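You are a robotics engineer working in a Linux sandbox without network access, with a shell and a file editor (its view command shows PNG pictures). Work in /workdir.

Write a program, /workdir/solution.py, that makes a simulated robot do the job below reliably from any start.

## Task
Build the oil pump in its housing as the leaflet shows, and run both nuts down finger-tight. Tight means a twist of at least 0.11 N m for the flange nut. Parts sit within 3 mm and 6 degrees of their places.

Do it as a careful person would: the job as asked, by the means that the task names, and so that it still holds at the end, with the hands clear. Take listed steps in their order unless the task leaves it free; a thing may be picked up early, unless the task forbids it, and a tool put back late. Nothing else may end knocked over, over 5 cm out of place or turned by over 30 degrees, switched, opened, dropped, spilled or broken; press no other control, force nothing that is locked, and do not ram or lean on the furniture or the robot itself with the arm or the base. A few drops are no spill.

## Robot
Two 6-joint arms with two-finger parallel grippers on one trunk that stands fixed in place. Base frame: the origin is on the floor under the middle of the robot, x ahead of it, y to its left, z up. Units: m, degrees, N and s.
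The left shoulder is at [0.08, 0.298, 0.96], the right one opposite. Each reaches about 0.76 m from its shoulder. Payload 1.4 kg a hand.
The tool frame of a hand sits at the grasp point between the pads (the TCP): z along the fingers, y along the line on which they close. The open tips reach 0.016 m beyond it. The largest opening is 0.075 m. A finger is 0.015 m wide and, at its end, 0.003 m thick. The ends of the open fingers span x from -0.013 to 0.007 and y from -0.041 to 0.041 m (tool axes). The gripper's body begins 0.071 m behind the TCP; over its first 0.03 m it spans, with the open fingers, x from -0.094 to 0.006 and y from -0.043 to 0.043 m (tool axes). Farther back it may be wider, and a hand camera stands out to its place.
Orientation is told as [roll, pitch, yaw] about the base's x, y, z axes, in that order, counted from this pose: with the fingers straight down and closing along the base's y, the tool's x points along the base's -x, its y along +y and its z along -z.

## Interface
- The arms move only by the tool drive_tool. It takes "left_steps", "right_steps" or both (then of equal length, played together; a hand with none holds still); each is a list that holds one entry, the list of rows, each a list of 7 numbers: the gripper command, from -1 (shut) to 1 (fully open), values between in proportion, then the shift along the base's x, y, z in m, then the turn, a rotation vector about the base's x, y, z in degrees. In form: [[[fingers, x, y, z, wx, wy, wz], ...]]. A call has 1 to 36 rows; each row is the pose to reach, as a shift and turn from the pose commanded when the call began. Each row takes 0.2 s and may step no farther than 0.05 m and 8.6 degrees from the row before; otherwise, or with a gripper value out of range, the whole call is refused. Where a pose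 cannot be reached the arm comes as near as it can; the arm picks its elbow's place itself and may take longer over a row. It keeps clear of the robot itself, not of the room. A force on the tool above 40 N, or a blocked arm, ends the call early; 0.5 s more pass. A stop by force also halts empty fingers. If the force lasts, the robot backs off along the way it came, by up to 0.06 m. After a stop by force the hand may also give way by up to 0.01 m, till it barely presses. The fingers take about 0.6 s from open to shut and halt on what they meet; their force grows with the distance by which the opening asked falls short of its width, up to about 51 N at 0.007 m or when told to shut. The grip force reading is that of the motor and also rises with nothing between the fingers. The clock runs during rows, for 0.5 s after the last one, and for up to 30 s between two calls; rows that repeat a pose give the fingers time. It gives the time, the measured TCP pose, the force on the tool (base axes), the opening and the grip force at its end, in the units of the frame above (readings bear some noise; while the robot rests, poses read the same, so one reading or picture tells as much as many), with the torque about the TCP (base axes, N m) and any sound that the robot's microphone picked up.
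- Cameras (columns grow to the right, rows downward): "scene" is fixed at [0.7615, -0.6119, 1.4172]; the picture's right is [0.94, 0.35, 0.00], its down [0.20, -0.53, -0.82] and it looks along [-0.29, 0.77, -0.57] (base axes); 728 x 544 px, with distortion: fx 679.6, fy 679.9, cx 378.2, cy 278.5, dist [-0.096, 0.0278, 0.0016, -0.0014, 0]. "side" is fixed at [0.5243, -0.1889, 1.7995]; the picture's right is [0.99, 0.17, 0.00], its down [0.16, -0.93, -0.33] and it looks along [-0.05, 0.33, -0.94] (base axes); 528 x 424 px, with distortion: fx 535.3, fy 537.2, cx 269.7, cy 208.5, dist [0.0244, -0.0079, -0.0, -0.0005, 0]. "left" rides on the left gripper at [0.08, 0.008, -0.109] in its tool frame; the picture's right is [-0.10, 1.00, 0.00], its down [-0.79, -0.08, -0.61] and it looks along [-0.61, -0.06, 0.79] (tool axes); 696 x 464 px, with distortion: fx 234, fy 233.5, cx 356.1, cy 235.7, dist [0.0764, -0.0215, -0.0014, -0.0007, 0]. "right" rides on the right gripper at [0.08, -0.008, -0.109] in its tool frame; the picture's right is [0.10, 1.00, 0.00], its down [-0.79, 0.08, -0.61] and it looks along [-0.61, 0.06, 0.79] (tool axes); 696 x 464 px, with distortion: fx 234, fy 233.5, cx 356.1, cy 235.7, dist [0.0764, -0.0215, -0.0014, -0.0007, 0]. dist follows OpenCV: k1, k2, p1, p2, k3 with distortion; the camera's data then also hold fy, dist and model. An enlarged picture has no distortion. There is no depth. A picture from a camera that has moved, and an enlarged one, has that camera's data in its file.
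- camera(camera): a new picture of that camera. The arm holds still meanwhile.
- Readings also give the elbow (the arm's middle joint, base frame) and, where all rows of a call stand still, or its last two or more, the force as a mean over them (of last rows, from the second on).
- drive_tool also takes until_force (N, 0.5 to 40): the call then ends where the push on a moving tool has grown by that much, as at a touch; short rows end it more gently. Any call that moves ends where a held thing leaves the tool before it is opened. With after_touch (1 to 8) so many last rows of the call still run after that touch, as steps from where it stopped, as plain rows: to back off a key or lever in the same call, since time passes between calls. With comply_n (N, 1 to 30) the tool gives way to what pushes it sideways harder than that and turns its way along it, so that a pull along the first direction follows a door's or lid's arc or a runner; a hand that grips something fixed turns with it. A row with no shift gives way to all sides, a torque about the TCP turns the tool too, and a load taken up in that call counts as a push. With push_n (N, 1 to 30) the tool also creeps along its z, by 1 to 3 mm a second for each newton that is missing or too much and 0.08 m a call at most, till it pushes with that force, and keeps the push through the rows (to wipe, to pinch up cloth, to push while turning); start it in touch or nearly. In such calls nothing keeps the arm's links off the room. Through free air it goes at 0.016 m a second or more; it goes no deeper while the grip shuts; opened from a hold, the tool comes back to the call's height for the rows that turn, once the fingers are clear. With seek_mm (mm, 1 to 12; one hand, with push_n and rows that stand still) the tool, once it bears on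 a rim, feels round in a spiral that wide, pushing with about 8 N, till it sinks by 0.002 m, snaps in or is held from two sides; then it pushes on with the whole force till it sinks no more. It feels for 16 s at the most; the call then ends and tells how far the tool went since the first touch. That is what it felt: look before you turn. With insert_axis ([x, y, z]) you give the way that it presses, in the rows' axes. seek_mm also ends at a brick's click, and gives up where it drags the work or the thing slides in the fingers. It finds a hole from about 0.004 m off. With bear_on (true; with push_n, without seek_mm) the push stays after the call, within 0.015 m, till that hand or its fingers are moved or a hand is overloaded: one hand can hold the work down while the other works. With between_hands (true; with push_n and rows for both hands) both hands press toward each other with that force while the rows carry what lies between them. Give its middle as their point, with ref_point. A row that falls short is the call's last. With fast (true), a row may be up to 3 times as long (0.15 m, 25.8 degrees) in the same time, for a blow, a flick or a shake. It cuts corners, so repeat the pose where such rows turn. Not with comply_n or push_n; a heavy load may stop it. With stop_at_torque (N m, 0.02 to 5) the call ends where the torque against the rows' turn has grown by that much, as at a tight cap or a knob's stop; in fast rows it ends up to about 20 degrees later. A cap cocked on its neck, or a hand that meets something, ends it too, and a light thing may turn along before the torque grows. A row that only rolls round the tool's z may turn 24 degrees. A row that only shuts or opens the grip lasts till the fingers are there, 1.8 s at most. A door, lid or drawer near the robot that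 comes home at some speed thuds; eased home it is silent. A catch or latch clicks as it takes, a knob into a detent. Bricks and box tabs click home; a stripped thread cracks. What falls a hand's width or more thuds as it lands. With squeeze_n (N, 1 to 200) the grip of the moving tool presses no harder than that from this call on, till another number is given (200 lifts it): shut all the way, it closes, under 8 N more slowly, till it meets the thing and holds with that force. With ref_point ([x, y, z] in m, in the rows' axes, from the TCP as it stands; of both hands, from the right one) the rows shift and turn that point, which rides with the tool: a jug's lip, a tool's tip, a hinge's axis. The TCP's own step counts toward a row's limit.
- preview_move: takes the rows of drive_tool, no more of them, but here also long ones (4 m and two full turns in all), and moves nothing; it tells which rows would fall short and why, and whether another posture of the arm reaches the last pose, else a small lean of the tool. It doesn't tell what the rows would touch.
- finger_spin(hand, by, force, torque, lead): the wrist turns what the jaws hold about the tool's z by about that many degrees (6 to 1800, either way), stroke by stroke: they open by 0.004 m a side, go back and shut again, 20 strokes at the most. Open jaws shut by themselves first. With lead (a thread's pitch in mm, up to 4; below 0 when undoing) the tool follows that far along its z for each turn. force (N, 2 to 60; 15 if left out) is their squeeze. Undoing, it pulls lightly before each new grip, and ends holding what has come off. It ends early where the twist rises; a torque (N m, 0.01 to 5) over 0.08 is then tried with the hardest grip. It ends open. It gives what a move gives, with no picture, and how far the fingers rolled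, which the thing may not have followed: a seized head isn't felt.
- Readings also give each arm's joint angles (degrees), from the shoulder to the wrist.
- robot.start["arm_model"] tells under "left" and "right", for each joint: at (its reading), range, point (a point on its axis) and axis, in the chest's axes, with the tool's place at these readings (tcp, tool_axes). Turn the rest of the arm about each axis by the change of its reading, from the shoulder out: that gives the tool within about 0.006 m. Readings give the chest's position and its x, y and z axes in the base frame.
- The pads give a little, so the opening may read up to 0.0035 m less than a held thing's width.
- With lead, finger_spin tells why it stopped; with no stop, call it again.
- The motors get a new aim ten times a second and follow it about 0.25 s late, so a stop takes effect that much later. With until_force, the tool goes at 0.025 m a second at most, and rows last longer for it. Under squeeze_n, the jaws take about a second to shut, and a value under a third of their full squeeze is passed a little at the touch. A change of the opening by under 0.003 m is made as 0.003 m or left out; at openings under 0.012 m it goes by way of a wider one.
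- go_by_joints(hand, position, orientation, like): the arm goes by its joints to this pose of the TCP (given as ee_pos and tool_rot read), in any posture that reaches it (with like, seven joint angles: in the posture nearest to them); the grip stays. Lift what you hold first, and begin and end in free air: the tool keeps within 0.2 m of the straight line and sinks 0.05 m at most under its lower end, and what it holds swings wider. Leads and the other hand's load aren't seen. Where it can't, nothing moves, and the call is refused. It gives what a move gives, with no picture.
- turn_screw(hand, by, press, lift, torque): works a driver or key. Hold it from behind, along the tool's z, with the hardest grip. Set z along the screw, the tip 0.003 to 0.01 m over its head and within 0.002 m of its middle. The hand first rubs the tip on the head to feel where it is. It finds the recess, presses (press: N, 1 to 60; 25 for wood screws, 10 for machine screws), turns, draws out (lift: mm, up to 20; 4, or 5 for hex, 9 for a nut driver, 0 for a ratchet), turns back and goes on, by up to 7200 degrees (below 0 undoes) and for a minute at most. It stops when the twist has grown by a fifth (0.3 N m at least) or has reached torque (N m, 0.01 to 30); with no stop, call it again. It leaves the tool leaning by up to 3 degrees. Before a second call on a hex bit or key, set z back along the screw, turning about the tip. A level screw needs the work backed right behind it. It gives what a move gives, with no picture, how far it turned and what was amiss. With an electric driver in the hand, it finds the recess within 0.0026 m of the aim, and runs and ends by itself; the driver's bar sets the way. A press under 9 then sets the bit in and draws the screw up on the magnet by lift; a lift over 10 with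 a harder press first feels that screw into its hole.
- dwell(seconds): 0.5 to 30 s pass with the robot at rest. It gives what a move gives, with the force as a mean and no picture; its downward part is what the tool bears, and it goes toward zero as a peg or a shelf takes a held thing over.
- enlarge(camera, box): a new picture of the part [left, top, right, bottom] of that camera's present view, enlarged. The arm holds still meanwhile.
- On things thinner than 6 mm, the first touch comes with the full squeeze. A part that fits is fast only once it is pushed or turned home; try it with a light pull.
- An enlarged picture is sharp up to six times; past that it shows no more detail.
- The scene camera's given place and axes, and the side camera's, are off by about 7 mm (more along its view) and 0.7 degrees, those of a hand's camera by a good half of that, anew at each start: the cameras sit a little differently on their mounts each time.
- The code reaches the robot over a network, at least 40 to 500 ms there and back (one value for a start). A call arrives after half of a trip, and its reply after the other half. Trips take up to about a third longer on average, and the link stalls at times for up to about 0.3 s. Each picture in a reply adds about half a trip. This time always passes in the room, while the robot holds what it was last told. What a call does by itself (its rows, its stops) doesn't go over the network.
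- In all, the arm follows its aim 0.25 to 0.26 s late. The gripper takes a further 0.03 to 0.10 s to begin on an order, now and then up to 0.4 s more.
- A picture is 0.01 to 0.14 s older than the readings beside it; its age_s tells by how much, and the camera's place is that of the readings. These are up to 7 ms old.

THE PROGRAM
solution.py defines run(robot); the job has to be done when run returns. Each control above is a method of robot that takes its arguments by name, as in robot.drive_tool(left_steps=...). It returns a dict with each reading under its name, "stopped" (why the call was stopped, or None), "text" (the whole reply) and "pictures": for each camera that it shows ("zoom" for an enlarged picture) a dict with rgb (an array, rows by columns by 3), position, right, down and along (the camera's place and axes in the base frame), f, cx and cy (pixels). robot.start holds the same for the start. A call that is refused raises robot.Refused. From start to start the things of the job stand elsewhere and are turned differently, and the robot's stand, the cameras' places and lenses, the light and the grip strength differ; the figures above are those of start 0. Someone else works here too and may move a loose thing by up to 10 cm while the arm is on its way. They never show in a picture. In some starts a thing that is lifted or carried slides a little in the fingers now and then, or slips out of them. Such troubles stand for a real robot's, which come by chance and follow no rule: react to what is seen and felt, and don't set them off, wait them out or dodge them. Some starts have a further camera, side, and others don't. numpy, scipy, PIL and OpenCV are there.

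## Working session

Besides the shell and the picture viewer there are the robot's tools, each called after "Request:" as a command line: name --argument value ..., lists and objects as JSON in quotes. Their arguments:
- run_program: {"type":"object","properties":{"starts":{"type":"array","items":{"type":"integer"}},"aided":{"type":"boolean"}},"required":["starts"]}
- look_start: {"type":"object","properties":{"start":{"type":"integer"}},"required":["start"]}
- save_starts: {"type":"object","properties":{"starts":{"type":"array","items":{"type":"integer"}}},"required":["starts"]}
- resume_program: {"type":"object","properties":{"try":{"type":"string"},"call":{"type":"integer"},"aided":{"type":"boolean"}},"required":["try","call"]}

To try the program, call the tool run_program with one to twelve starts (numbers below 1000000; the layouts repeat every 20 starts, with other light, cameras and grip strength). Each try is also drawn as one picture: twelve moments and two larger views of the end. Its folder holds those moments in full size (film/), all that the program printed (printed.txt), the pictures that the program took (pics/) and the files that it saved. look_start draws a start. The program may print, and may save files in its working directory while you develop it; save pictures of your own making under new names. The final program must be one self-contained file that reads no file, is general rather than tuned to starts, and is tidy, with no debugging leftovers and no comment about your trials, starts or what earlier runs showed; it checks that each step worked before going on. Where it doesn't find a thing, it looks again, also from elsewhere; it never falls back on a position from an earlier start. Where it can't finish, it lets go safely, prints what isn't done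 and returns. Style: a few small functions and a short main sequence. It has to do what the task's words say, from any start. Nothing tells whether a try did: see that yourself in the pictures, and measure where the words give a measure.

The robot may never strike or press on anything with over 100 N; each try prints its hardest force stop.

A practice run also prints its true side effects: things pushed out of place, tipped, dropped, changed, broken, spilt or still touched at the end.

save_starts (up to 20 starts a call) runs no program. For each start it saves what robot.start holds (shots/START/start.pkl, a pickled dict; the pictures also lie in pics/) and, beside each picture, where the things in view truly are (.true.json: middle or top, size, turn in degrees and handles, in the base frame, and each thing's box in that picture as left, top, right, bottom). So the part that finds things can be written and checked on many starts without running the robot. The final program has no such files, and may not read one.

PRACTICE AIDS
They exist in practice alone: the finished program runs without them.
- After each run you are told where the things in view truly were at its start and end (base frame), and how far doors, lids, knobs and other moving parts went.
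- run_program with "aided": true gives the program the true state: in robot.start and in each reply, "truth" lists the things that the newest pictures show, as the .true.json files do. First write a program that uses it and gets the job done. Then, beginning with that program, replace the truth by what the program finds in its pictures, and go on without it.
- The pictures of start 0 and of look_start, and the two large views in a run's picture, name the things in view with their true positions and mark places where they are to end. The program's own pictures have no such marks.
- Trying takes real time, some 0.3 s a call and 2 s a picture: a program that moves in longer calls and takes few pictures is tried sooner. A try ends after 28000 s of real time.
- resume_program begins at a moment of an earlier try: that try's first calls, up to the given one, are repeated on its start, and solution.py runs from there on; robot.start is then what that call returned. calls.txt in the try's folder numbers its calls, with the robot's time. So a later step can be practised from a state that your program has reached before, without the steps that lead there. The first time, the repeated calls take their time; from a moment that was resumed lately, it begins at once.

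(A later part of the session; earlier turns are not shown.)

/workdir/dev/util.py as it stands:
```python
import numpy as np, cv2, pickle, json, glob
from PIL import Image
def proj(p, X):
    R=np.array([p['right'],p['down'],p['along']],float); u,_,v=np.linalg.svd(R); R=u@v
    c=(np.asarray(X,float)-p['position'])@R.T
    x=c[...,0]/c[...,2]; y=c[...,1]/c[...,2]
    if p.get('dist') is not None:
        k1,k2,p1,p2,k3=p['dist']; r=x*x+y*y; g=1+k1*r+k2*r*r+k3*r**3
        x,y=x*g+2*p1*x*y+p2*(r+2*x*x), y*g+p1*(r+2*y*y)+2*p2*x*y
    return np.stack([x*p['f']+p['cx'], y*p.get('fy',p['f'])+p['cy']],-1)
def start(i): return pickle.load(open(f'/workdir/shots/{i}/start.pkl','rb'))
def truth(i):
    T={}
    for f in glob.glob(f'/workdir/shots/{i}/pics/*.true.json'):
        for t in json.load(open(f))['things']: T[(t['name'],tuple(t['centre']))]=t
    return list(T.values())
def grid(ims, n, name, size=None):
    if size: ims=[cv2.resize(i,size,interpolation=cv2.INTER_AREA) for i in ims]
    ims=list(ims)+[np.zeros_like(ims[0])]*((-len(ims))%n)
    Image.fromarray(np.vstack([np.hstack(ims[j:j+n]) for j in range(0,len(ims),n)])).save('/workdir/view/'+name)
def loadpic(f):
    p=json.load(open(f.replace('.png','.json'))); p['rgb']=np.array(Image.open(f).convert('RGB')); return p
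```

View /workdir/view/a.png

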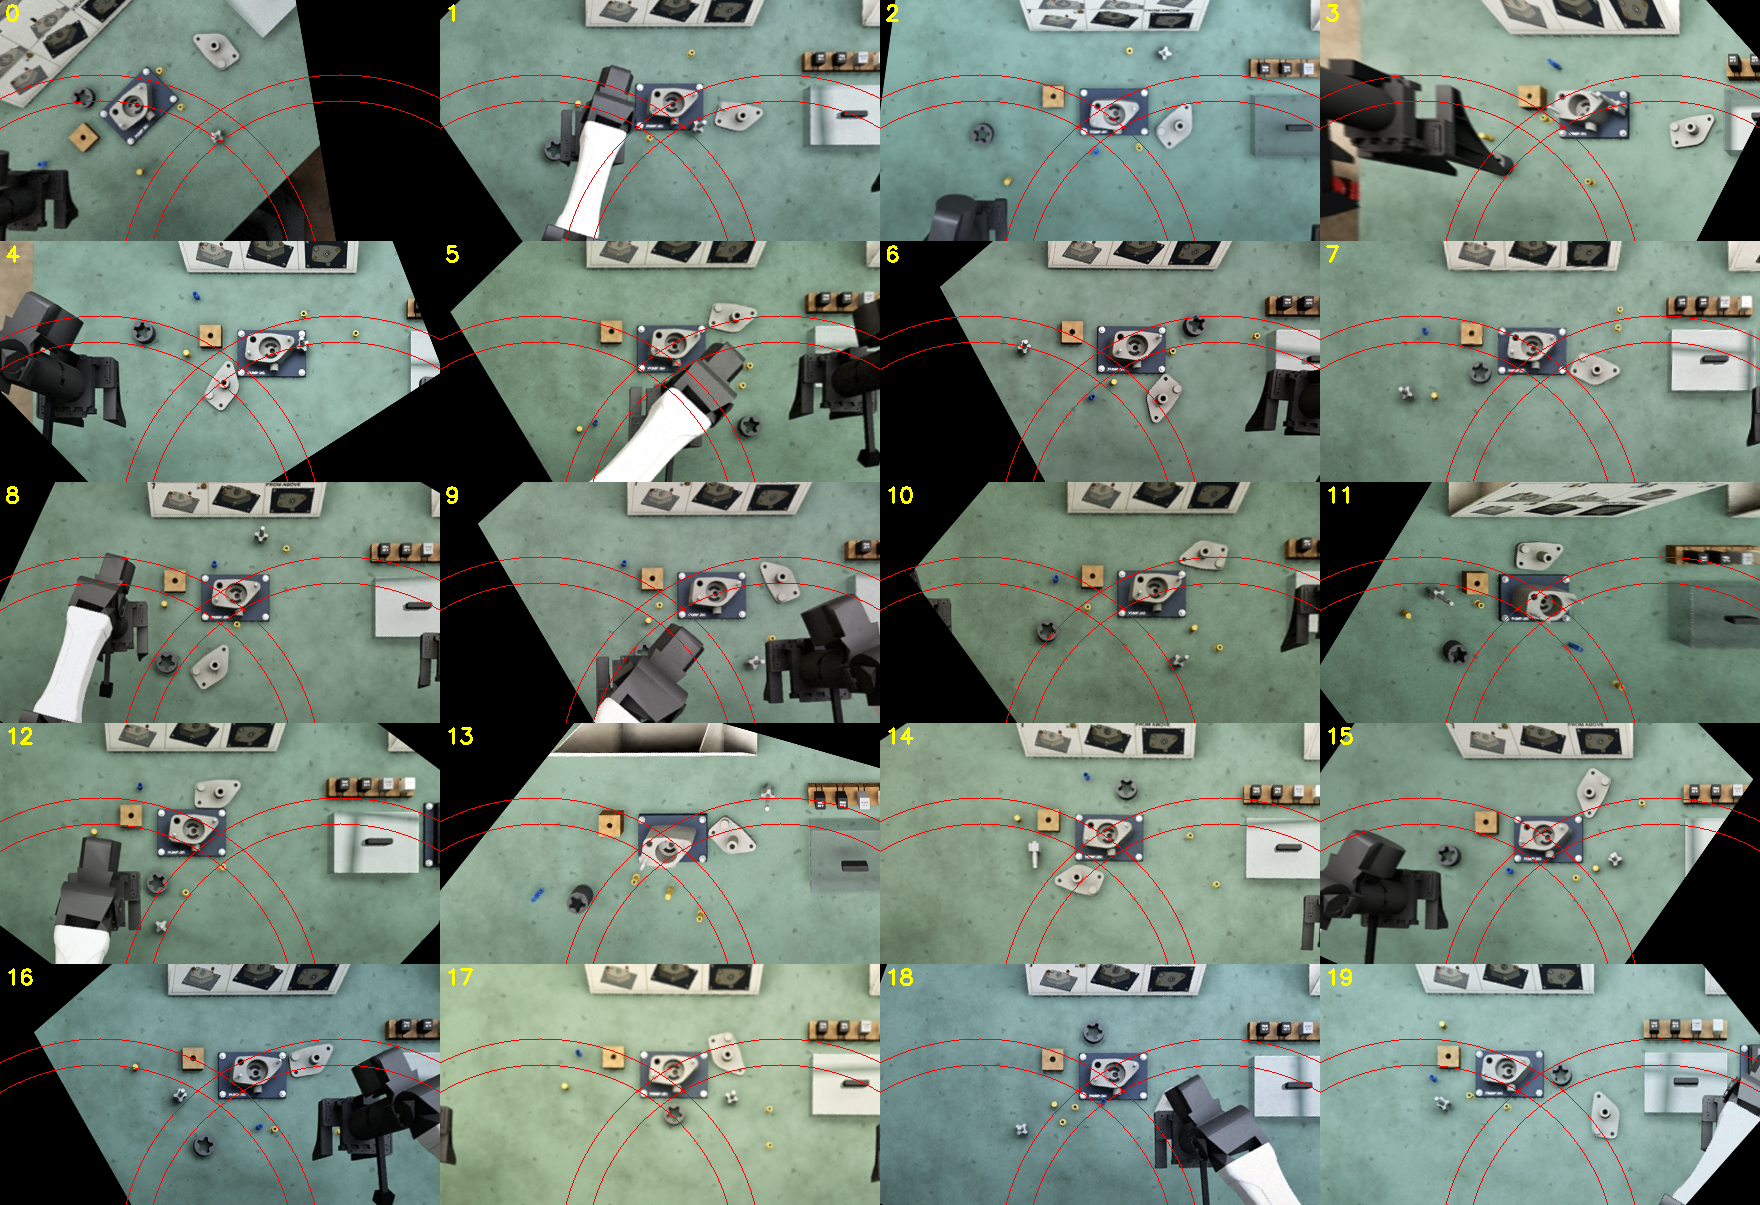

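```bash
cd /workdir/dev && cat > mounts.py <<'EOF'
from util import *
from scipy.spatial.transform import Rotation as Ro
np.set_printoptions(precision=3,suppress=True,linewidth=200)
ims=[]
for i in range(20):
    s=start(i)
    for h in ('left','right'):
        R=Ro.from_euler('xyz',s[h+'_tool_rot'],degrees=True).as_matrix()@np.diag([-1,1,-1])
        p=s['pictures'][h]
        if h=='left' or i<3: print(i,h,R.T@(np.array(p['position'])-s[h+'_ee_pos']),R.T@p['right'],R.T@p['along'],p['f'],p['cx'],p['cy'],p['dist'],s[h+'_joint angles'], s[h+'_tool_rot'])
    ims.append(s['pictures']['left']['rgb'])
grid(ims[:9],3,'a.png',(560,373))
EOF
python3 mounts.py
```

```text
0 left [ 0.081  0.008 -0.109] [-0.098  0.995 -0.   ] [-0.609 -0.059  0.791] 234.0 356.1 235.7 [ 0.076 -0.021 -0.001 -0.001  0.   ] [6.3, 9.1, 0.0, 86.3, 84.2, 89.9, 6.1] [-0.1, -0.3, -0.2]
0 right [ 0.08  -0.009 -0.109] [ 0.096  0.995 -0.002] [-0.609  0.06   0.791] 234.0 356.1 235.7 [ 0.076 -0.021 -0.001 -0.001  0.   ] [-17.8, 6.8, 0.0, 97.8, 76.4, 90.6, -17.3] [-0.3, 1.2, -0.4]
1 left [ 0.08   0.009 -0.109] [-0.097  0.995  0.   ] [-0.61 -0.06  0.79] 234.0 356.1 235.7 [ 0.076 -0.021 -0.001 -0.001  0.   ] [16.7, 14.0, 0.0, 88.5, 77.4, 90.6, 16.4] [0.5, -0.3, -0.3]
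1 right [ 0.08  -0.008 -0.109] [0.097 0.995 0.002] [-0.61   0.058  0.79 ] 234.0 356.1 235.7 [ 0.076 -0.021 -0.001 -0.001  0.   ] [-28.0, 6.5, 0.0, 97.8, 76.5, 90.3, -27.5] [0.1, 0.8, -0.5]
2 left [ 0.081  0.008 -0.109] [-0.097  0.995  0.001] [-0.607 -0.06   0.792] 234.0 356.1 235.7 [ 0.076 -0.021 -0.001 -0.001  0.   ] [14.2, 10.4, 0.0, 93.0, 76.6, 89.9, 13.8] [-0.1, -0.1, -0.4]
2 right [ 0.081 -0.008 -0.109] [0.098 0.995 0.   ] [-0.608  0.06   0.791] 234.0 356.1 235.7 [ 0.076 -0.021 -0.001 -0.001  0.   ] [-28.1, 5.5, 0.0, 99.4, 75.6, 90.7, -27.5] [-0.4, 0.8, -0.6]
3 left [ 0.081  0.009 -0.109] [-0.099  0.995  0.   ] [-0.61  -0.061  0.79 ] 234.0 356.1 235.7 [ 0.076 -0.021 -0.001 -0.001  0.   ] [33.1, 18.9, 0.0, 82.0, 78.8, 89.5, 32.4] [-0.5, 0.1, -0.7]
4 left [ 0.081  0.008 -0.109] [-0.097  0.995 -0.002] [-0.609 -0.058  0.791] 234.0 356.1 235.7 [ 0.076 -0.021 -0.001 -0.001  0.   ] [28.5, 11.2, 0.0, 84.5, 83.9, 89.3, 27.8] [-0.8, 0.0, -0.7]
5 left [ 0.081  0.009 -0.109] [-0.096  0.995 -0.002] [-0.609 -0.057  0.791] 234.0 356.1 235.7 [ 0.076 -0.021 -0.001 -0.001  0.   ] [43.6, 15.4, 0.0, 86.4, 77.8, 89.2, 43.0] [-0.9, 0.2, -0.7]
6 left [ 0.08   0.009 -0.109] [-0.098  0.995 -0.   ] [-0.607 -0.059  0.792] 234.0 356.1 235.7 [ 0.076 -0.021 -0.001 -0.001  0.   ] [-19.6, 6.7, 0.0, 98.2, 76.0, 90.7, -19.2] [0.4, 1.0, 0.4]
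7 left [ 0.081  0.009 -0.109] [-0.097  0.995  0.001] [-0.608 -0.06   0.792] 234.0 356.1 235.7 [ 0.076 -0.021 -0.001 -0.001  0.   ] [-35.1, 5.2, 0.0, 88.8, 85.5, 90.7, -34.6] [0.8, 0.0, 0.5]
8 left [ 0.081  0.009 -0.109] [-0.099  0.995 -0.   ] [-0.61 -0.06  0.79] 234.0 356.1 235.7 [ 0.076 -0.021 -0.001 -0.001  0.   ] [15.6, 12.2, 0.0, 90.7, 76.8, 89.9, 15.0] [-0.1, -0.3, -0.6]
9 left [ 0.081  0.008 -0.109] [-0.097  0.995  0.001] [-0.609 -0.061  0.791] 234.0 356.1 235.7 [ 0.076 -0.021 -0.001 -0.001  0.   ] [40.2, 9.6, 0.0, 86.5, 83.6, 90.4, 40.0] [0.1, -0.5, -0.3]
10 left [ 0.081  0.008 -0.109] [-0.098  0.995 -0.001] [-0.609 -0.059  0.791] 234.0 356.1 235.7 [ 0.076 -0.021 -0.001 -0.001  0.   ] [-17.3, 6.9, 0.0, 98.0, 76.0, 90.7, -16.7] [0.4, 1.0, 0.6]
11 left [ 0.081  0.008 -0.109] [-0.097  0.995 -0.001] [-0.609 -0.059  0.791] 234.0 356.1 235.7 [ 0.076 -0.021 -0.001 -0.001  0.   ] [-47.9, 3.9, 0.0, 100.9, 75.1, 90.4, -47.5] [0.3, 0.3, 0.4]
12 left [ 0.08   0.008 -0.109] [-0.098  0.995  0.001] [-0.609 -0.061  0.791] 234.0 356.1 235.7 [ 0.076 -0.021 -0.001 -0.001  0.   ] [8.3, 2.8, 0.0, 101.8, 75.9, 89.8, 7.9] [-0.1, 0.5, -0.3]
13 left [ 0.081  0.008 -0.109] [-0.096  0.995 -0.   ] [-0.609 -0.059  0.791] 234.0 356.1 235.7 [ 0.076 -0.021 -0.001 -0.001  0.   ] [25.9, 7.7, 0.0, 88.4, 83.6, 89.3, 25.8] [-0.8, 0.0, -0.2]
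14 left [ 0.081  0.008 -0.109] [-0.096  0.995  0.001] [-0.611 -0.06   0.789] 234.0 356.1 235.7 [ 0.076 -0.021 -0.001 -0.001  0.   ] [-29.7, 5.3, 0.0, 99.5, 75.6, 90.5, -29.2] [0.3, 0.6, 0.4]
15 left [ 0.081  0.008 -0.109] [-0.095  0.995  0.   ] [-0.609 -0.059  0.791] 234.0 356.1 235.7 [ 0.076 -0.021 -0.001 -0.001  0.   ] [29.5, 12.6, 0.0, 90.2, 76.9, 89.5, 28.9] [-0.6, -0.1, -0.7]
16 left [ 0.08   0.009 -0.108] [-0.098  0.995  0.   ] [-0.609 -0.06   0.791] 234.0 356.1 235.7 [ 0.076 -0.021 -0.001 -0.001  0.   ] [-26.1, 6.7, 0.0, 97.9, 76.4, 90.6, -25.5] [0.1, 1.1, 0.5]
17 left [ 0.081  0.009 -0.109] [-0.098  0.995 -0.002] [-0.61  -0.059  0.79 ] 234.0 356.1 235.7 [ 0.076 -0.021 -0.001 -0.001  0.   ] [-27.9, 6.5, 0.0, 98.2, 76.0, 90.3, -27.4] [-0.1, 0.8, 0.5]
18 left [ 0.08   0.008 -0.109] [-0.097  0.995 -0.002] [-0.61  -0.058  0.79 ] 234.0 356.1 235.7 [ 0.076 -0.021 -0.001 -0.001  0.   ] [-32.9, 5.7, 0.0, 87.9, 86.1, 90.6, -32.8] [0.6, 0.1, 0.1]
19 left [ 0.081  0.009 -0.109] [-0.096  0.995  0.   ] [-0.609 -0.059  0.791] 234.0 356.1 235.7 [ 0.076 -0.021 -0.001 -0.001  0.   ] [-37.8, 4.8, 0.0, 100.4, 75.4, 90.8, -37.4] [0.3, 0.9, 0.4]
```

View /workdir/view/a.png

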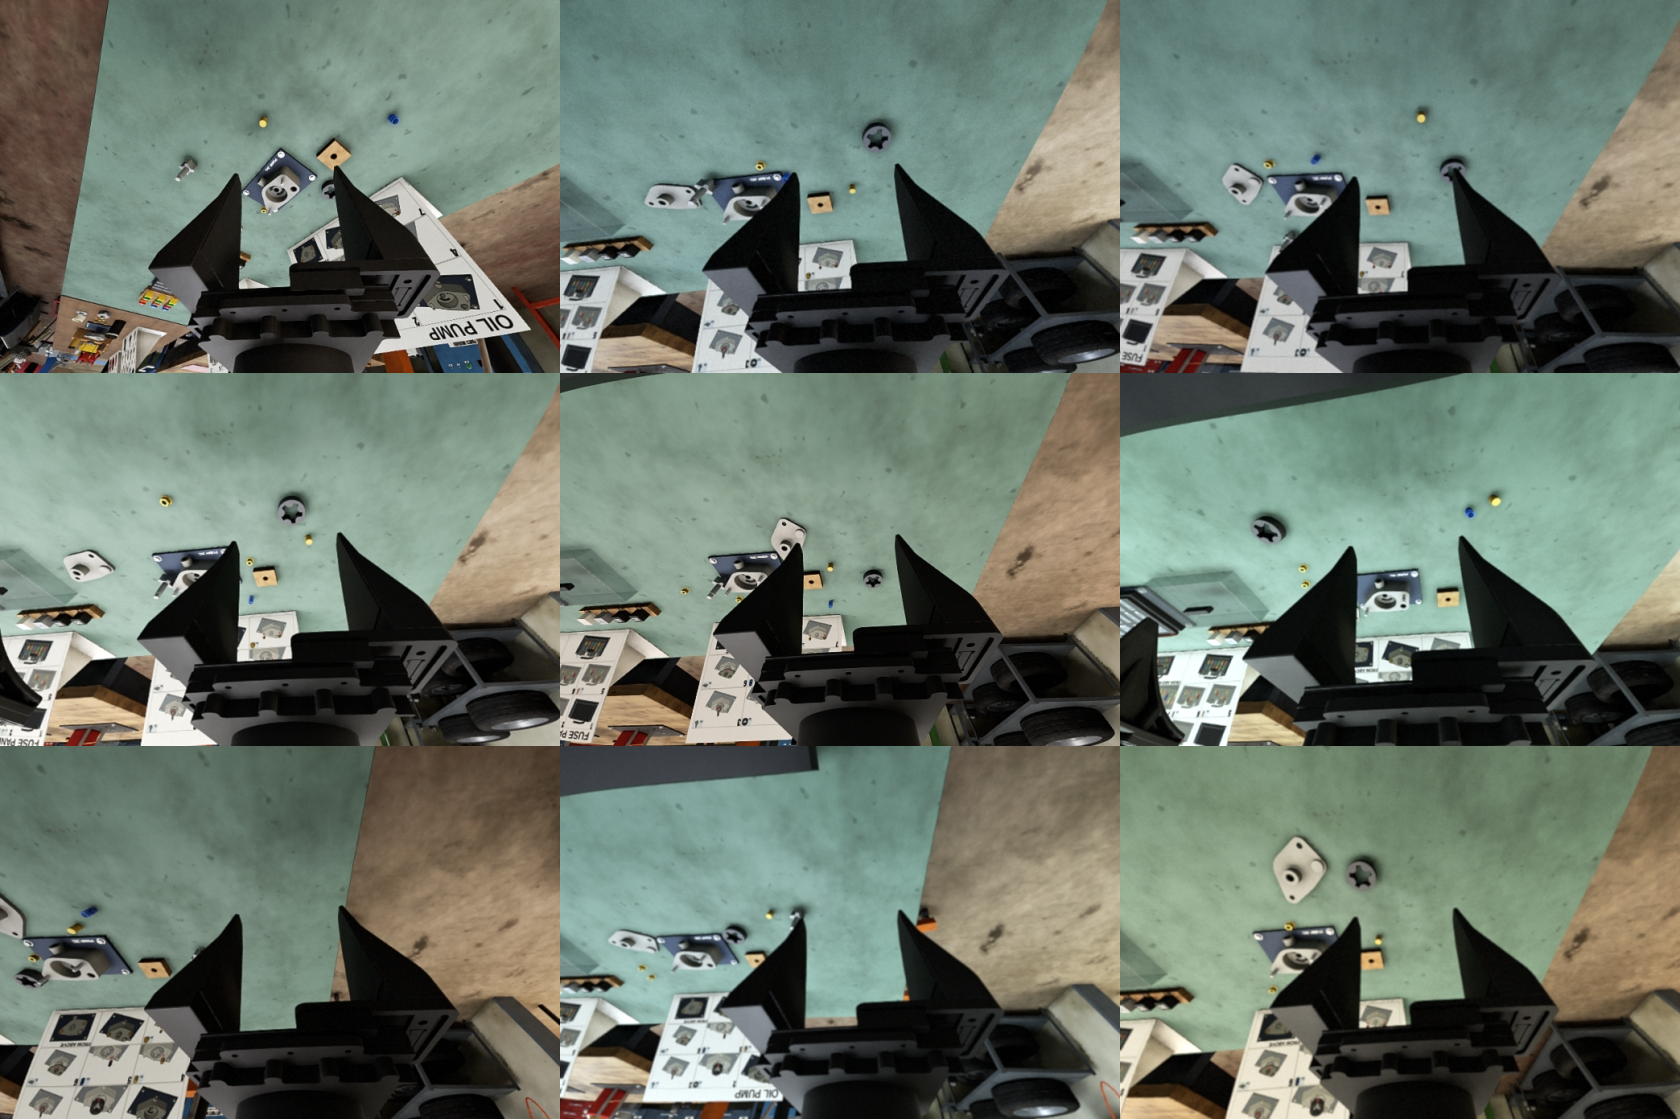

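Request:
save_starts --starts '[20,21,22,23,24,25,26,27,28,29,30,31,32,33,34,35,36,37,38,39]'

```text
shots/20: start.pkl, pics/000_scene.true.json, pics/000_right.true.json, pics/000_left.true.json, pics/000_side.true.json
shots/21: start.pkl, pics/000_scene.true.json, pics/000_right.true.json, pics/000_left.true.json, pics/000_side.true.json
shots/22: start.pkl, pics/000_scene.true.json, pics/000_right.true.json, pics/000_left.true.json, pics/000_side.true.json
shots/23: start.pkl, pics/000_scene.true.json, pics/000_right.true.json, pics/000_left.true.json, pics/000_side.true.json
shots/24: start.pkl, pics/000_scene.true.json, pics/000_right.true.json, pics/000_left.true.json, pics/000_side.true.json
shots/25: start.pkl, pics/000_scene.true.json, pics/000_right.true.json, pics/000_left.true.json, pics/000_side.true.json
shots/26: start.pkl, pics/000_scene.true.json, pics/000_right.true.json, pics/000_left.true.json, pics/000_side.true.json
shots/27: start.pkl, pics/000_scene.true.json, pics/000_right.true.json, pics/000_left.true.json, pics/000_side.true.json
shots/28: start.pkl, pics/000_scene.true.json, pics/000_right.true.json, pics/000_left.true.json, pics/000_side.true.json
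shots/29: start.pkl, pics/000_scene.true.json, pics/000_right.true.json, pics/000_left.true.json, pics/000_side.true.json
shots/30: start.pkl, pics/000_scene.true.json, pics/000_right.true.json, pics/000_left.true.json, pics/000_side.true.json
shots/31: start.pkl, pics/000_scene.true.json, pics/000_right.true.json, pics/000_left.true.json, pics/000_side.true.json
shots/32: start.pkl, pics/000_scene.true.json, pics/000_right.true.json, pics/000_left.true.json, pics/000_side.true.json
shots/33: start.pkl, pics/000_scene.true.json, pics/000_right.true.json, pics/000_left.true.json, pics/000_side.true.json
shots/34: start.pkl, pics/000_scene.true.json, pics/000_right.true.json, pics/000_left.true.json, pics/000_side.true.json
shots/35: start.pkl, pics/000_scene.true.json, pics/000_right.true.json, pics/000_left.true.json, pics/000_side.true.json
shots/36: start.pkl, pics/000_scene.true.json, pics/000_right.true.json, pics/000_left.true.json, pics/000_side.true.json
shots/37: start.pkl, pics/000_scene.true.json, pics/000_right.true.json, pics/000_left.true.json, pics/000_side.true.json
shots/38: start.pkl, pics/000_scene.true.json, pics/000_right.true.json, pics/000_left.true.json, pics/000_side.true.json
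shots/39: start.pkl, pics/000_scene.true.json, pics/000_right.true.json, pics/000_left.true.json, pics/000_side.true.json
```

```bash
cd /workdir/dev && python3 -c "
from util import *
for i in range(20,40):
    s=start(i); s0=start(i-20)
    a=sorted((t['name'],t['centre'],t['yaw'],t['tilt'],t['size']) for t in truth(i) if 'relay' not in t['name'] and 'panel' not in t['name']); b=sorted((t['name'],t['centre'],t['yaw'],t['tilt'],t['size']) for t in truth(i-20) if 'relay' not in t['name'] and 'panel' not in t['name'])
    print(i,list(s['pictures']),s['pictures']['scene']['position'],s['pictures']['scene']['f'],s['pictures']['left']['f'],a==b, [x for x in a if x not in b], [x for x in a if x[3]])
"
cat > /workdir/dev/kin.py <<'EOF'
import numpy as np
from scipy.spatial.transform import Rotation as Ro
from util import *
np.set_printoptions(precision=4,suppress=True,linewidth=200)
for i in (0,5,11):
  for h in ('left','right'):
    m=start(i)['arm_model'][h]
    P=np.array(m['point']+[m['tcp']]);A=np.array(m['axis']); T=np.array(m['tool_axes']).T
    q=np.array([0,0,0,90,90,90,0.])
    for j in range(7):
        R=Ro.from_rotvec(A[j]*np.radians(q[j]-m['at'][j])).as_matrix()
        P[j+1:]=(P[j+1:]-P[j])@R.T+P[j]; A[j+1:]=A[j+1:]@R.T; T=R@T
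    print(h,P.round(4).tolist()); 
    if i==0: print(A.round(3).tolist(),T.round(3).tolist())
EOF
python3 kin.py
```

```text
20 ['scene', 'right', 'left', 'side'] [ 0.4513 -0.4862  1.6555] 679.6 234.0 True [] []
21 ['scene', 'right', 'left', 'side'] [ 0.1927 -0.5328  1.6438] 522.9 234.0 False [('pump cover', [0.494, -0.204, 0.752], -98.0, 0, [0.118, 0.07, 0.024])] []
22 ['scene', 'right', 'left', 'side'] [ 0.2942 -0.5565  1.644 ] 679.6 234.0 False [('inner rotor', [0.667, -0.155, 0.774], -99.0, 0, [0.032, 0.032, 0.068])] []
23 ['scene', 'right', 'left', 'side'] [ 0.2529 -0.8016  1.424 ] 611.4 234.0 True [] []
24 ['scene', 'right', 'left', 'side'] [0.5067 0.7514 1.4976] 679.6 234.0 True [] []
25 ['scene', 'right', 'left', 'side'] [ 0.2752 -0.6724  1.4553] 663.5 234.0 True [] []
26 ['scene', 'right', 'left', 'side'] [ 0.2984 -0.7006  1.4768] 621.4 234.0 True [] []
27 ['scene', 'right', 'left', 'side'] [ 0.216  -0.5287  1.6693] 679.6 234.0 False [('flange nut', [0.578, -0.193, 0.745], 106.0, 0, [0.017, 0.017, 0.011]), ('relief plunger', [0.406, 0.262, 0.75], 122.0, 0, [0.014, 0.014, 0.02]), ('relief spring', [0.566, 0.286, 0.751], 137.0, 0, [0.013, 0.013, 0.022])] []
28 ['scene', 'right', 'left', 'side'] [0.3475 0.6184 1.3661] 564.4 234.0 True [] []
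29 ['scene', 'right', 'left', 'side'] [0.0746 0.4451 1.6653] 679.6 234.0 True [] []
30 ['scene', 'right', 'left', 'side'] [ 0.6823 -0.5811  1.5324] 543.1 234.0 True [] []
31 ['scene', 'right', 'left', 'side'] [ 0.1419 -0.0438  1.7463] 555.1 234.0 True [] []
32 ['scene', 'right', 'left', 'side'] [ 1.0953 -0.0763  1.4852] 600.1 234.0 False [('flange nut', [0.372, 0.085, 0.745], 59.0, 0, [0.017, 0.017, 0.011]), ('pump cover', [0.616, 0.005, 0.752], -84.0, 0, [0.118, 0.07, 0.024]), ('relief spring', [0.633, 0.197, 0.751], -94.0, 0, [0.013, 0.013, 0.022])] []
33 ['scene', 'right', 'left', 'side'] [ 0.2612 -0.6172  1.5788] 679.6 234.0 True [] []
34 ['scene', 'right', 'left', 'side'] [0.2756 0.6774 1.5923] 679.6 234.0 True [] [('inner rotor', [0.474, 0.153, 0.753], -89.0, 90, [0.032, 0.032, 0.068])]
35 ['scene', 'right', 'left', 'side'] [0.2577 0.5956 1.6311] 679.6 234.0 True [] []
36 ['scene', 'right', 'left', 'side'] [ 0.9978 -0.4874  1.8906] 679.6 234.0 True [] []
37 ['scene', 'right', 'left', 'side'] [ 1.0872 -0.3083  1.4073] 605.6 234.0 True [] []
38 ['scene', 'right', 'left', 'side'] [ 0.2668 -0.6259  1.3704] 627.1 234.0 True [] []
39 ['scene', 'right', 'left', 'side'] [ 0.9805 -0.0305  1.5326] 577.7 234.0 True [] []
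left [[0.06, 0.3, -0.0409], [0.08, 0.3, 0.0], [0.08, 0.3, 0.0], [0.08, 0.3, 0.264], [0.3251, 0.3, 0.324], [0.3645, 0.3, 0.2499], [0.325, 0.3, 0.2147], [0.281, 0.3, 0.0836]]
[[0.0, 0.0, -1.0], [0.0, 1.0, 0.0], [0.0, 0.0, 0.0], [0.0, 1.0, -0.0], [0.0, 1.0, -0.0], [1.0, -0.0, -0.0], [0.0, -0.0, 1.0]] [[-1.0, -0.0, -0.0], [-0.0, 1.0, 0.0], [0.0, 0.0, -1.0]]
right [[0.06, -0.3, -0.0409], [0.0801, -0.3, 0.0], [0.0801, -0.3, 0.0], [0.08, -0.3, 0.264], [0.3251, -0.3, 0.324], [0.3645, -0.3, 0.25], [0.325, -0.3, 0.2147], [0.281, -0.3, 0.0837]]
[[0.0, 0.0, 1.0], [-0.0, 1.0, 0.0], [0.0, 0.0, 0.0], [-0.0, 1.0, -0.0], [-0.0, 1.0, -0.0], [-1.0, -0.0, -0.0], [0.0, -0.0, -1.0]] [[-1.0, -0.0, 0.0], [-0.0, 1.0, -0.0], [-0.0, -0.0, -1.0]]
left [[0.06, 0.3, -0.0409], [0.08, 0.3, -0.0], [0.08, 0.3, -0.0], [0.08, 0.3, 0.264], [0.325, 0.3, 0.3241], [0.3645, 0.3, 0.2501], [0.325, 0.3, 0.2148], [0.281, 0.3, 0.0837]]
right [[0.06, -0.3, -0.0409], [0.08, -0.3, 0.0], [0.08, -0.3, 0.0], [0.08, -0.3, 0.264], [0.325, -0.3, 0.3239], [0.3645, -0.3, 0.25], [0.325, -0.3, 0.2146], [0.281, -0.3, 0.0837]]
left [[0.06, 0.3, -0.0409], [0.08, 0.3, 0.0], [0.08, 0.3, 0.0], [0.08, 0.3, 0.264], [0.325, 0.3, 0.3239], [0.3645, 0.3, 0.25], [0.325, 0.3, 0.2146], [0.281, 0.3, 0.0837]]
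right [[0.06, -0.3, -0.0409], [0.08, -0.3, 0.0], [0.08, -0.3, 0.0], [0.08, -0.3, 0.264], [0.325, -0.3, 0.324], [0.3645, -0.3, 0.25], [0.325, -0.3, 0.2147], [0.2811, -0.3, 0.0837]]
```

```bash
cd /workdir && cat > solution.py <<'EOF'
import numpy as np, pickle, time, os, sys
from scipy.spatial.transform import Rotation as Ro
def run(robot):
    print(os.getcwd(), os.path.exists('/workdir/dev/util.py'), sys.version, os.cpu_count())
    print([a for a in dir(robot) if not a.startswith('_')])
    def show(tag,r):
        print(tag, r['time'], r['left_ee_pos'], r['left_tool_rot'], r['left_wrist_force'], r['left_torque'], r['left_gripper_width'], r['left_joint angles'], r['stopped'], list(r.get('pictures',{})))
    def mv(d,w=(0,0,0),g=1,n=None,hold=0,**k):
        d=np.array(d,float); w=np.array(w,float)
        n=n or int(max(1,np.ceil(np.linalg.norm(d)/0.03),np.ceil(np.linalg.norm(w)/6)))
        rows=[[g,*(d*i/n),*(w*i/n)] for i in list(range(1,n+1))+[n]*hold]
        t=time.time(); r=robot.drive_tool(left_steps=[[[float(x) for x in row] for row in rows]],**k)
        show(f'{d} {w} {time.time()-t:.2f}s',r); return r
    show('start',robot.start)
    r=mv([0.15,-0.05,-0.12],[0,-25,0]); print(r['text']); print(r.keys())
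    show('dwell',robot.dwell(seconds=1))
    show('dwell',robot.dwell(seconds=3))
    for ax in range(3):
        for s in (1,-1):
            for i in range(7):
                d=np.zeros(3); d[ax]=0.002*s; mv(d)
    r=robot.preview_move(left_steps=[[[1,0.3,0,0,0,0,0]]]); print(r)
    t=time.time(); r=robot.camera(camera='left'); print(r['text'], r.keys(), time.time()-t)
    t=time.time(); r=robot.enlarge(camera='left',box=[200,100,500,300]); print(r['text'], r.keys(), time.time()-t, {k:v for k,v in r['pictures']['zoom'].items() if k!='rgb'})
    r=mv([0,0,0],g=-1); print(r['text'])
    t=time.time(); r=robot.enlarge(camera='left',box=[300,170,416,248]); print(r['text'], r.keys(), time.time()-t, {k:v for k,v in r['pictures']['zoom'].items() if k!='rgb'})
    r=robot.camera(camera='scene')
    r=robot.enlarge(camera='scene',box=[280,120,480,290])
EOF
```

```text
(no output)
```

Request:
run_program --starts '[0]' --aided true

```text
start 0: the program ran to its end; ended at 45 s after 52 calls; force stops 0; side effects: none; picture: runs/004_start0/film.png
truly, at the start (base frame, m): outer rotor middle [0.551, 0.341, 0.75], turned 132.0 degrees; inner rotor middle [0.457, 0.005, 0.774], turned -114.0 degrees; relief plunger middle [0.368, 0.198, 0.75], turned 29.0 degrees; relief spring middle [0.385, 0.444, 0.751], turned -139.0 degrees; pump cover middle [0.679, 0.012, 0.752], turned 45.0 degrees; flange nut middle [0.62, 0.153, 0.745], turned -19.0 degrees; flange nut middle [0.529, 0.1, 0.745], turned -14.0 degrees
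truly, at the end (base frame, m): outer rotor middle [0.551, 0.341, 0.75], turned 132.0 degrees; inner rotor middle [0.457, 0.005, 0.774], turned -114.0 degrees; relief plunger middle [0.368, 0.198, 0.75], turned 29.0 degrees; relief spring middle [0.385, 0.444, 0.751], turned -139.0 degrees; pump cover middle [0.679, 0.012, 0.752], turned 45.0 degrees; flange nut middle [0.62, 0.153, 0.745], turned -19.0 degrees; flange nut middle [0.529, 0.1, 0.745], turned -14.0 degrees; leaflet middle [0.742, 0.416, 0.873], turned -45.0 degrees
: 0, 'foot_top_z': [0.74, 0.762]}, {'name': 'pump cover', 'centre': [0.679, 0.012, 0.752], 'size': [0.118, 0.07, 0.024], 'yaw': 45.0, 'tilt': 0, 'foot_top_z': [0.74, 0.764]}, {'name': 'flange nut', 'centre': [0.62, 0.153, 0.745], 'size': [0.017, 0.017, 0.011], 'yaw': -19.0, 'tilt': 0, 'foot_top_z': [0.74, 0.751]}, {'name': 'flange nut', 'centre': [0.529, 0.1, 0.745], 'size': [0.017, 0.017, 0.011], 'yaw': -14.0, 'tilt': 0, 'foot_top_z': [0.74, 0.751]}, {'name': 'leaflet', 'centre': [0.742, 0.416, 0.873], 'size': [0.42, 0.193, 0.265], 'yaw': -45.0, 'tilt': 0, 'foot_top_z': [0.74, 1.005]}], 'pictures': {}}
taken dict_keys(['stopped', 'text', 'taken', 'truth', 'pictures']) 0.8798408508300781
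2.34 times; it has an f, cx and cy of its own dict_keys(['stopped', 'text', '2.34 times; it has an f, cx and cy of its own', 'truth', 'pictures']) 0.6873373985290527 {'position': array([0.359 , 0.2262, 0.9616]), 'right': array([0.1019, 0.9942, 0.0357]), 'down': array([ 0.4614, -0.079 ,  0.8837]), 'along': array([ 0.8813, -0.0735, -0.4668]), 'f': 546.5, 'cx': 360.7, 'cy': 309.7, 'age_s': 0.049}
[0. 0. 0.] [0. 0. 0.] 0.62s 44.7 [0.4773, 0.2158, 0.8954] [-0.2, -24.6, -0.5] [5.6, -1.4, 0.8] [-0.04, 0.12, -0.07] 0.0 [12.1, 23.3, 0.0, 96.6, 35.9, 94.6, 10.6] None []
time: 44.7
left_ee_pos: [0.4773, 0.2158, 0.8954]
left_tool_rot: [-0.2, -24.6, -0.5]
left_wrist_force: [5.6, -1.4, 0.8]
left_mean force: [6.11, -0.65, 1.82]
left_torque: [-0.04, 0.12, -0.07]
left_gripper_width: 0.0
left_grip_force: 39.3
left_joint angles: [12.1, 23.3, 0.0, 96.6, 35.9, 94.6, 10.6]
left_elbow: [0.182, 0.2742, 1.2018]
right_ee_pos: [0.3002, -0.3926, 0.9789]
right_tool_rot: [-0.3, 1.2, -0.4]
right_wrist_force: [-1.0, -0.5, -0.1]
right_mean force: [-0.15, 0.35, -0.34]
right_torque: [-0.01, -0.04, -0.02]
right_gripper_width: 0.0749
right_grip_force: 0.1
right_joint angles: [-17.8, 6.8, 0.0, 97.8, 76.4, 90.6, -17.3]
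right_elbow: [0.109, -0.316, 1.222]
left joints allow a turn about the tool's z of: [130.0, -110.0]
chest position: [0.0001, -0.0001, 0.9599]
chest axes: [[1.0, 0.0, 0.0], [0.0, 1.0, 0.0], [0.0, 0.0, 1.0]]
5.92 times; it has an f, cx and cy of its own dict_keys(['stopped', 'text', '5.92 times; it has an f, cx and cy of its own', 'truth', 'pictures']) 0.4752628803253174 {'position': array([0.3589, 0.2257, 0.9609]), 'right': array([0.0998, 0.9943, 0.0385]), 'down': array([ 0.4602, -0.0804,  0.8842]), 'along': array([ 0.8823, -0.0705, -0.4655]), 'f': 1384.6, 'cx': 336.6, 'cy': 386.6, 'age_s': 0.03}
```

```bash
cd /workdir && cat runs/003*/printed.txt | cut -c1-600; ls runs/003*/pics
```

```text
cat: 'runs/003*/printed.txt': No such file or directory
ls: cannot access 'runs/003*/pics': No such file or directory
```

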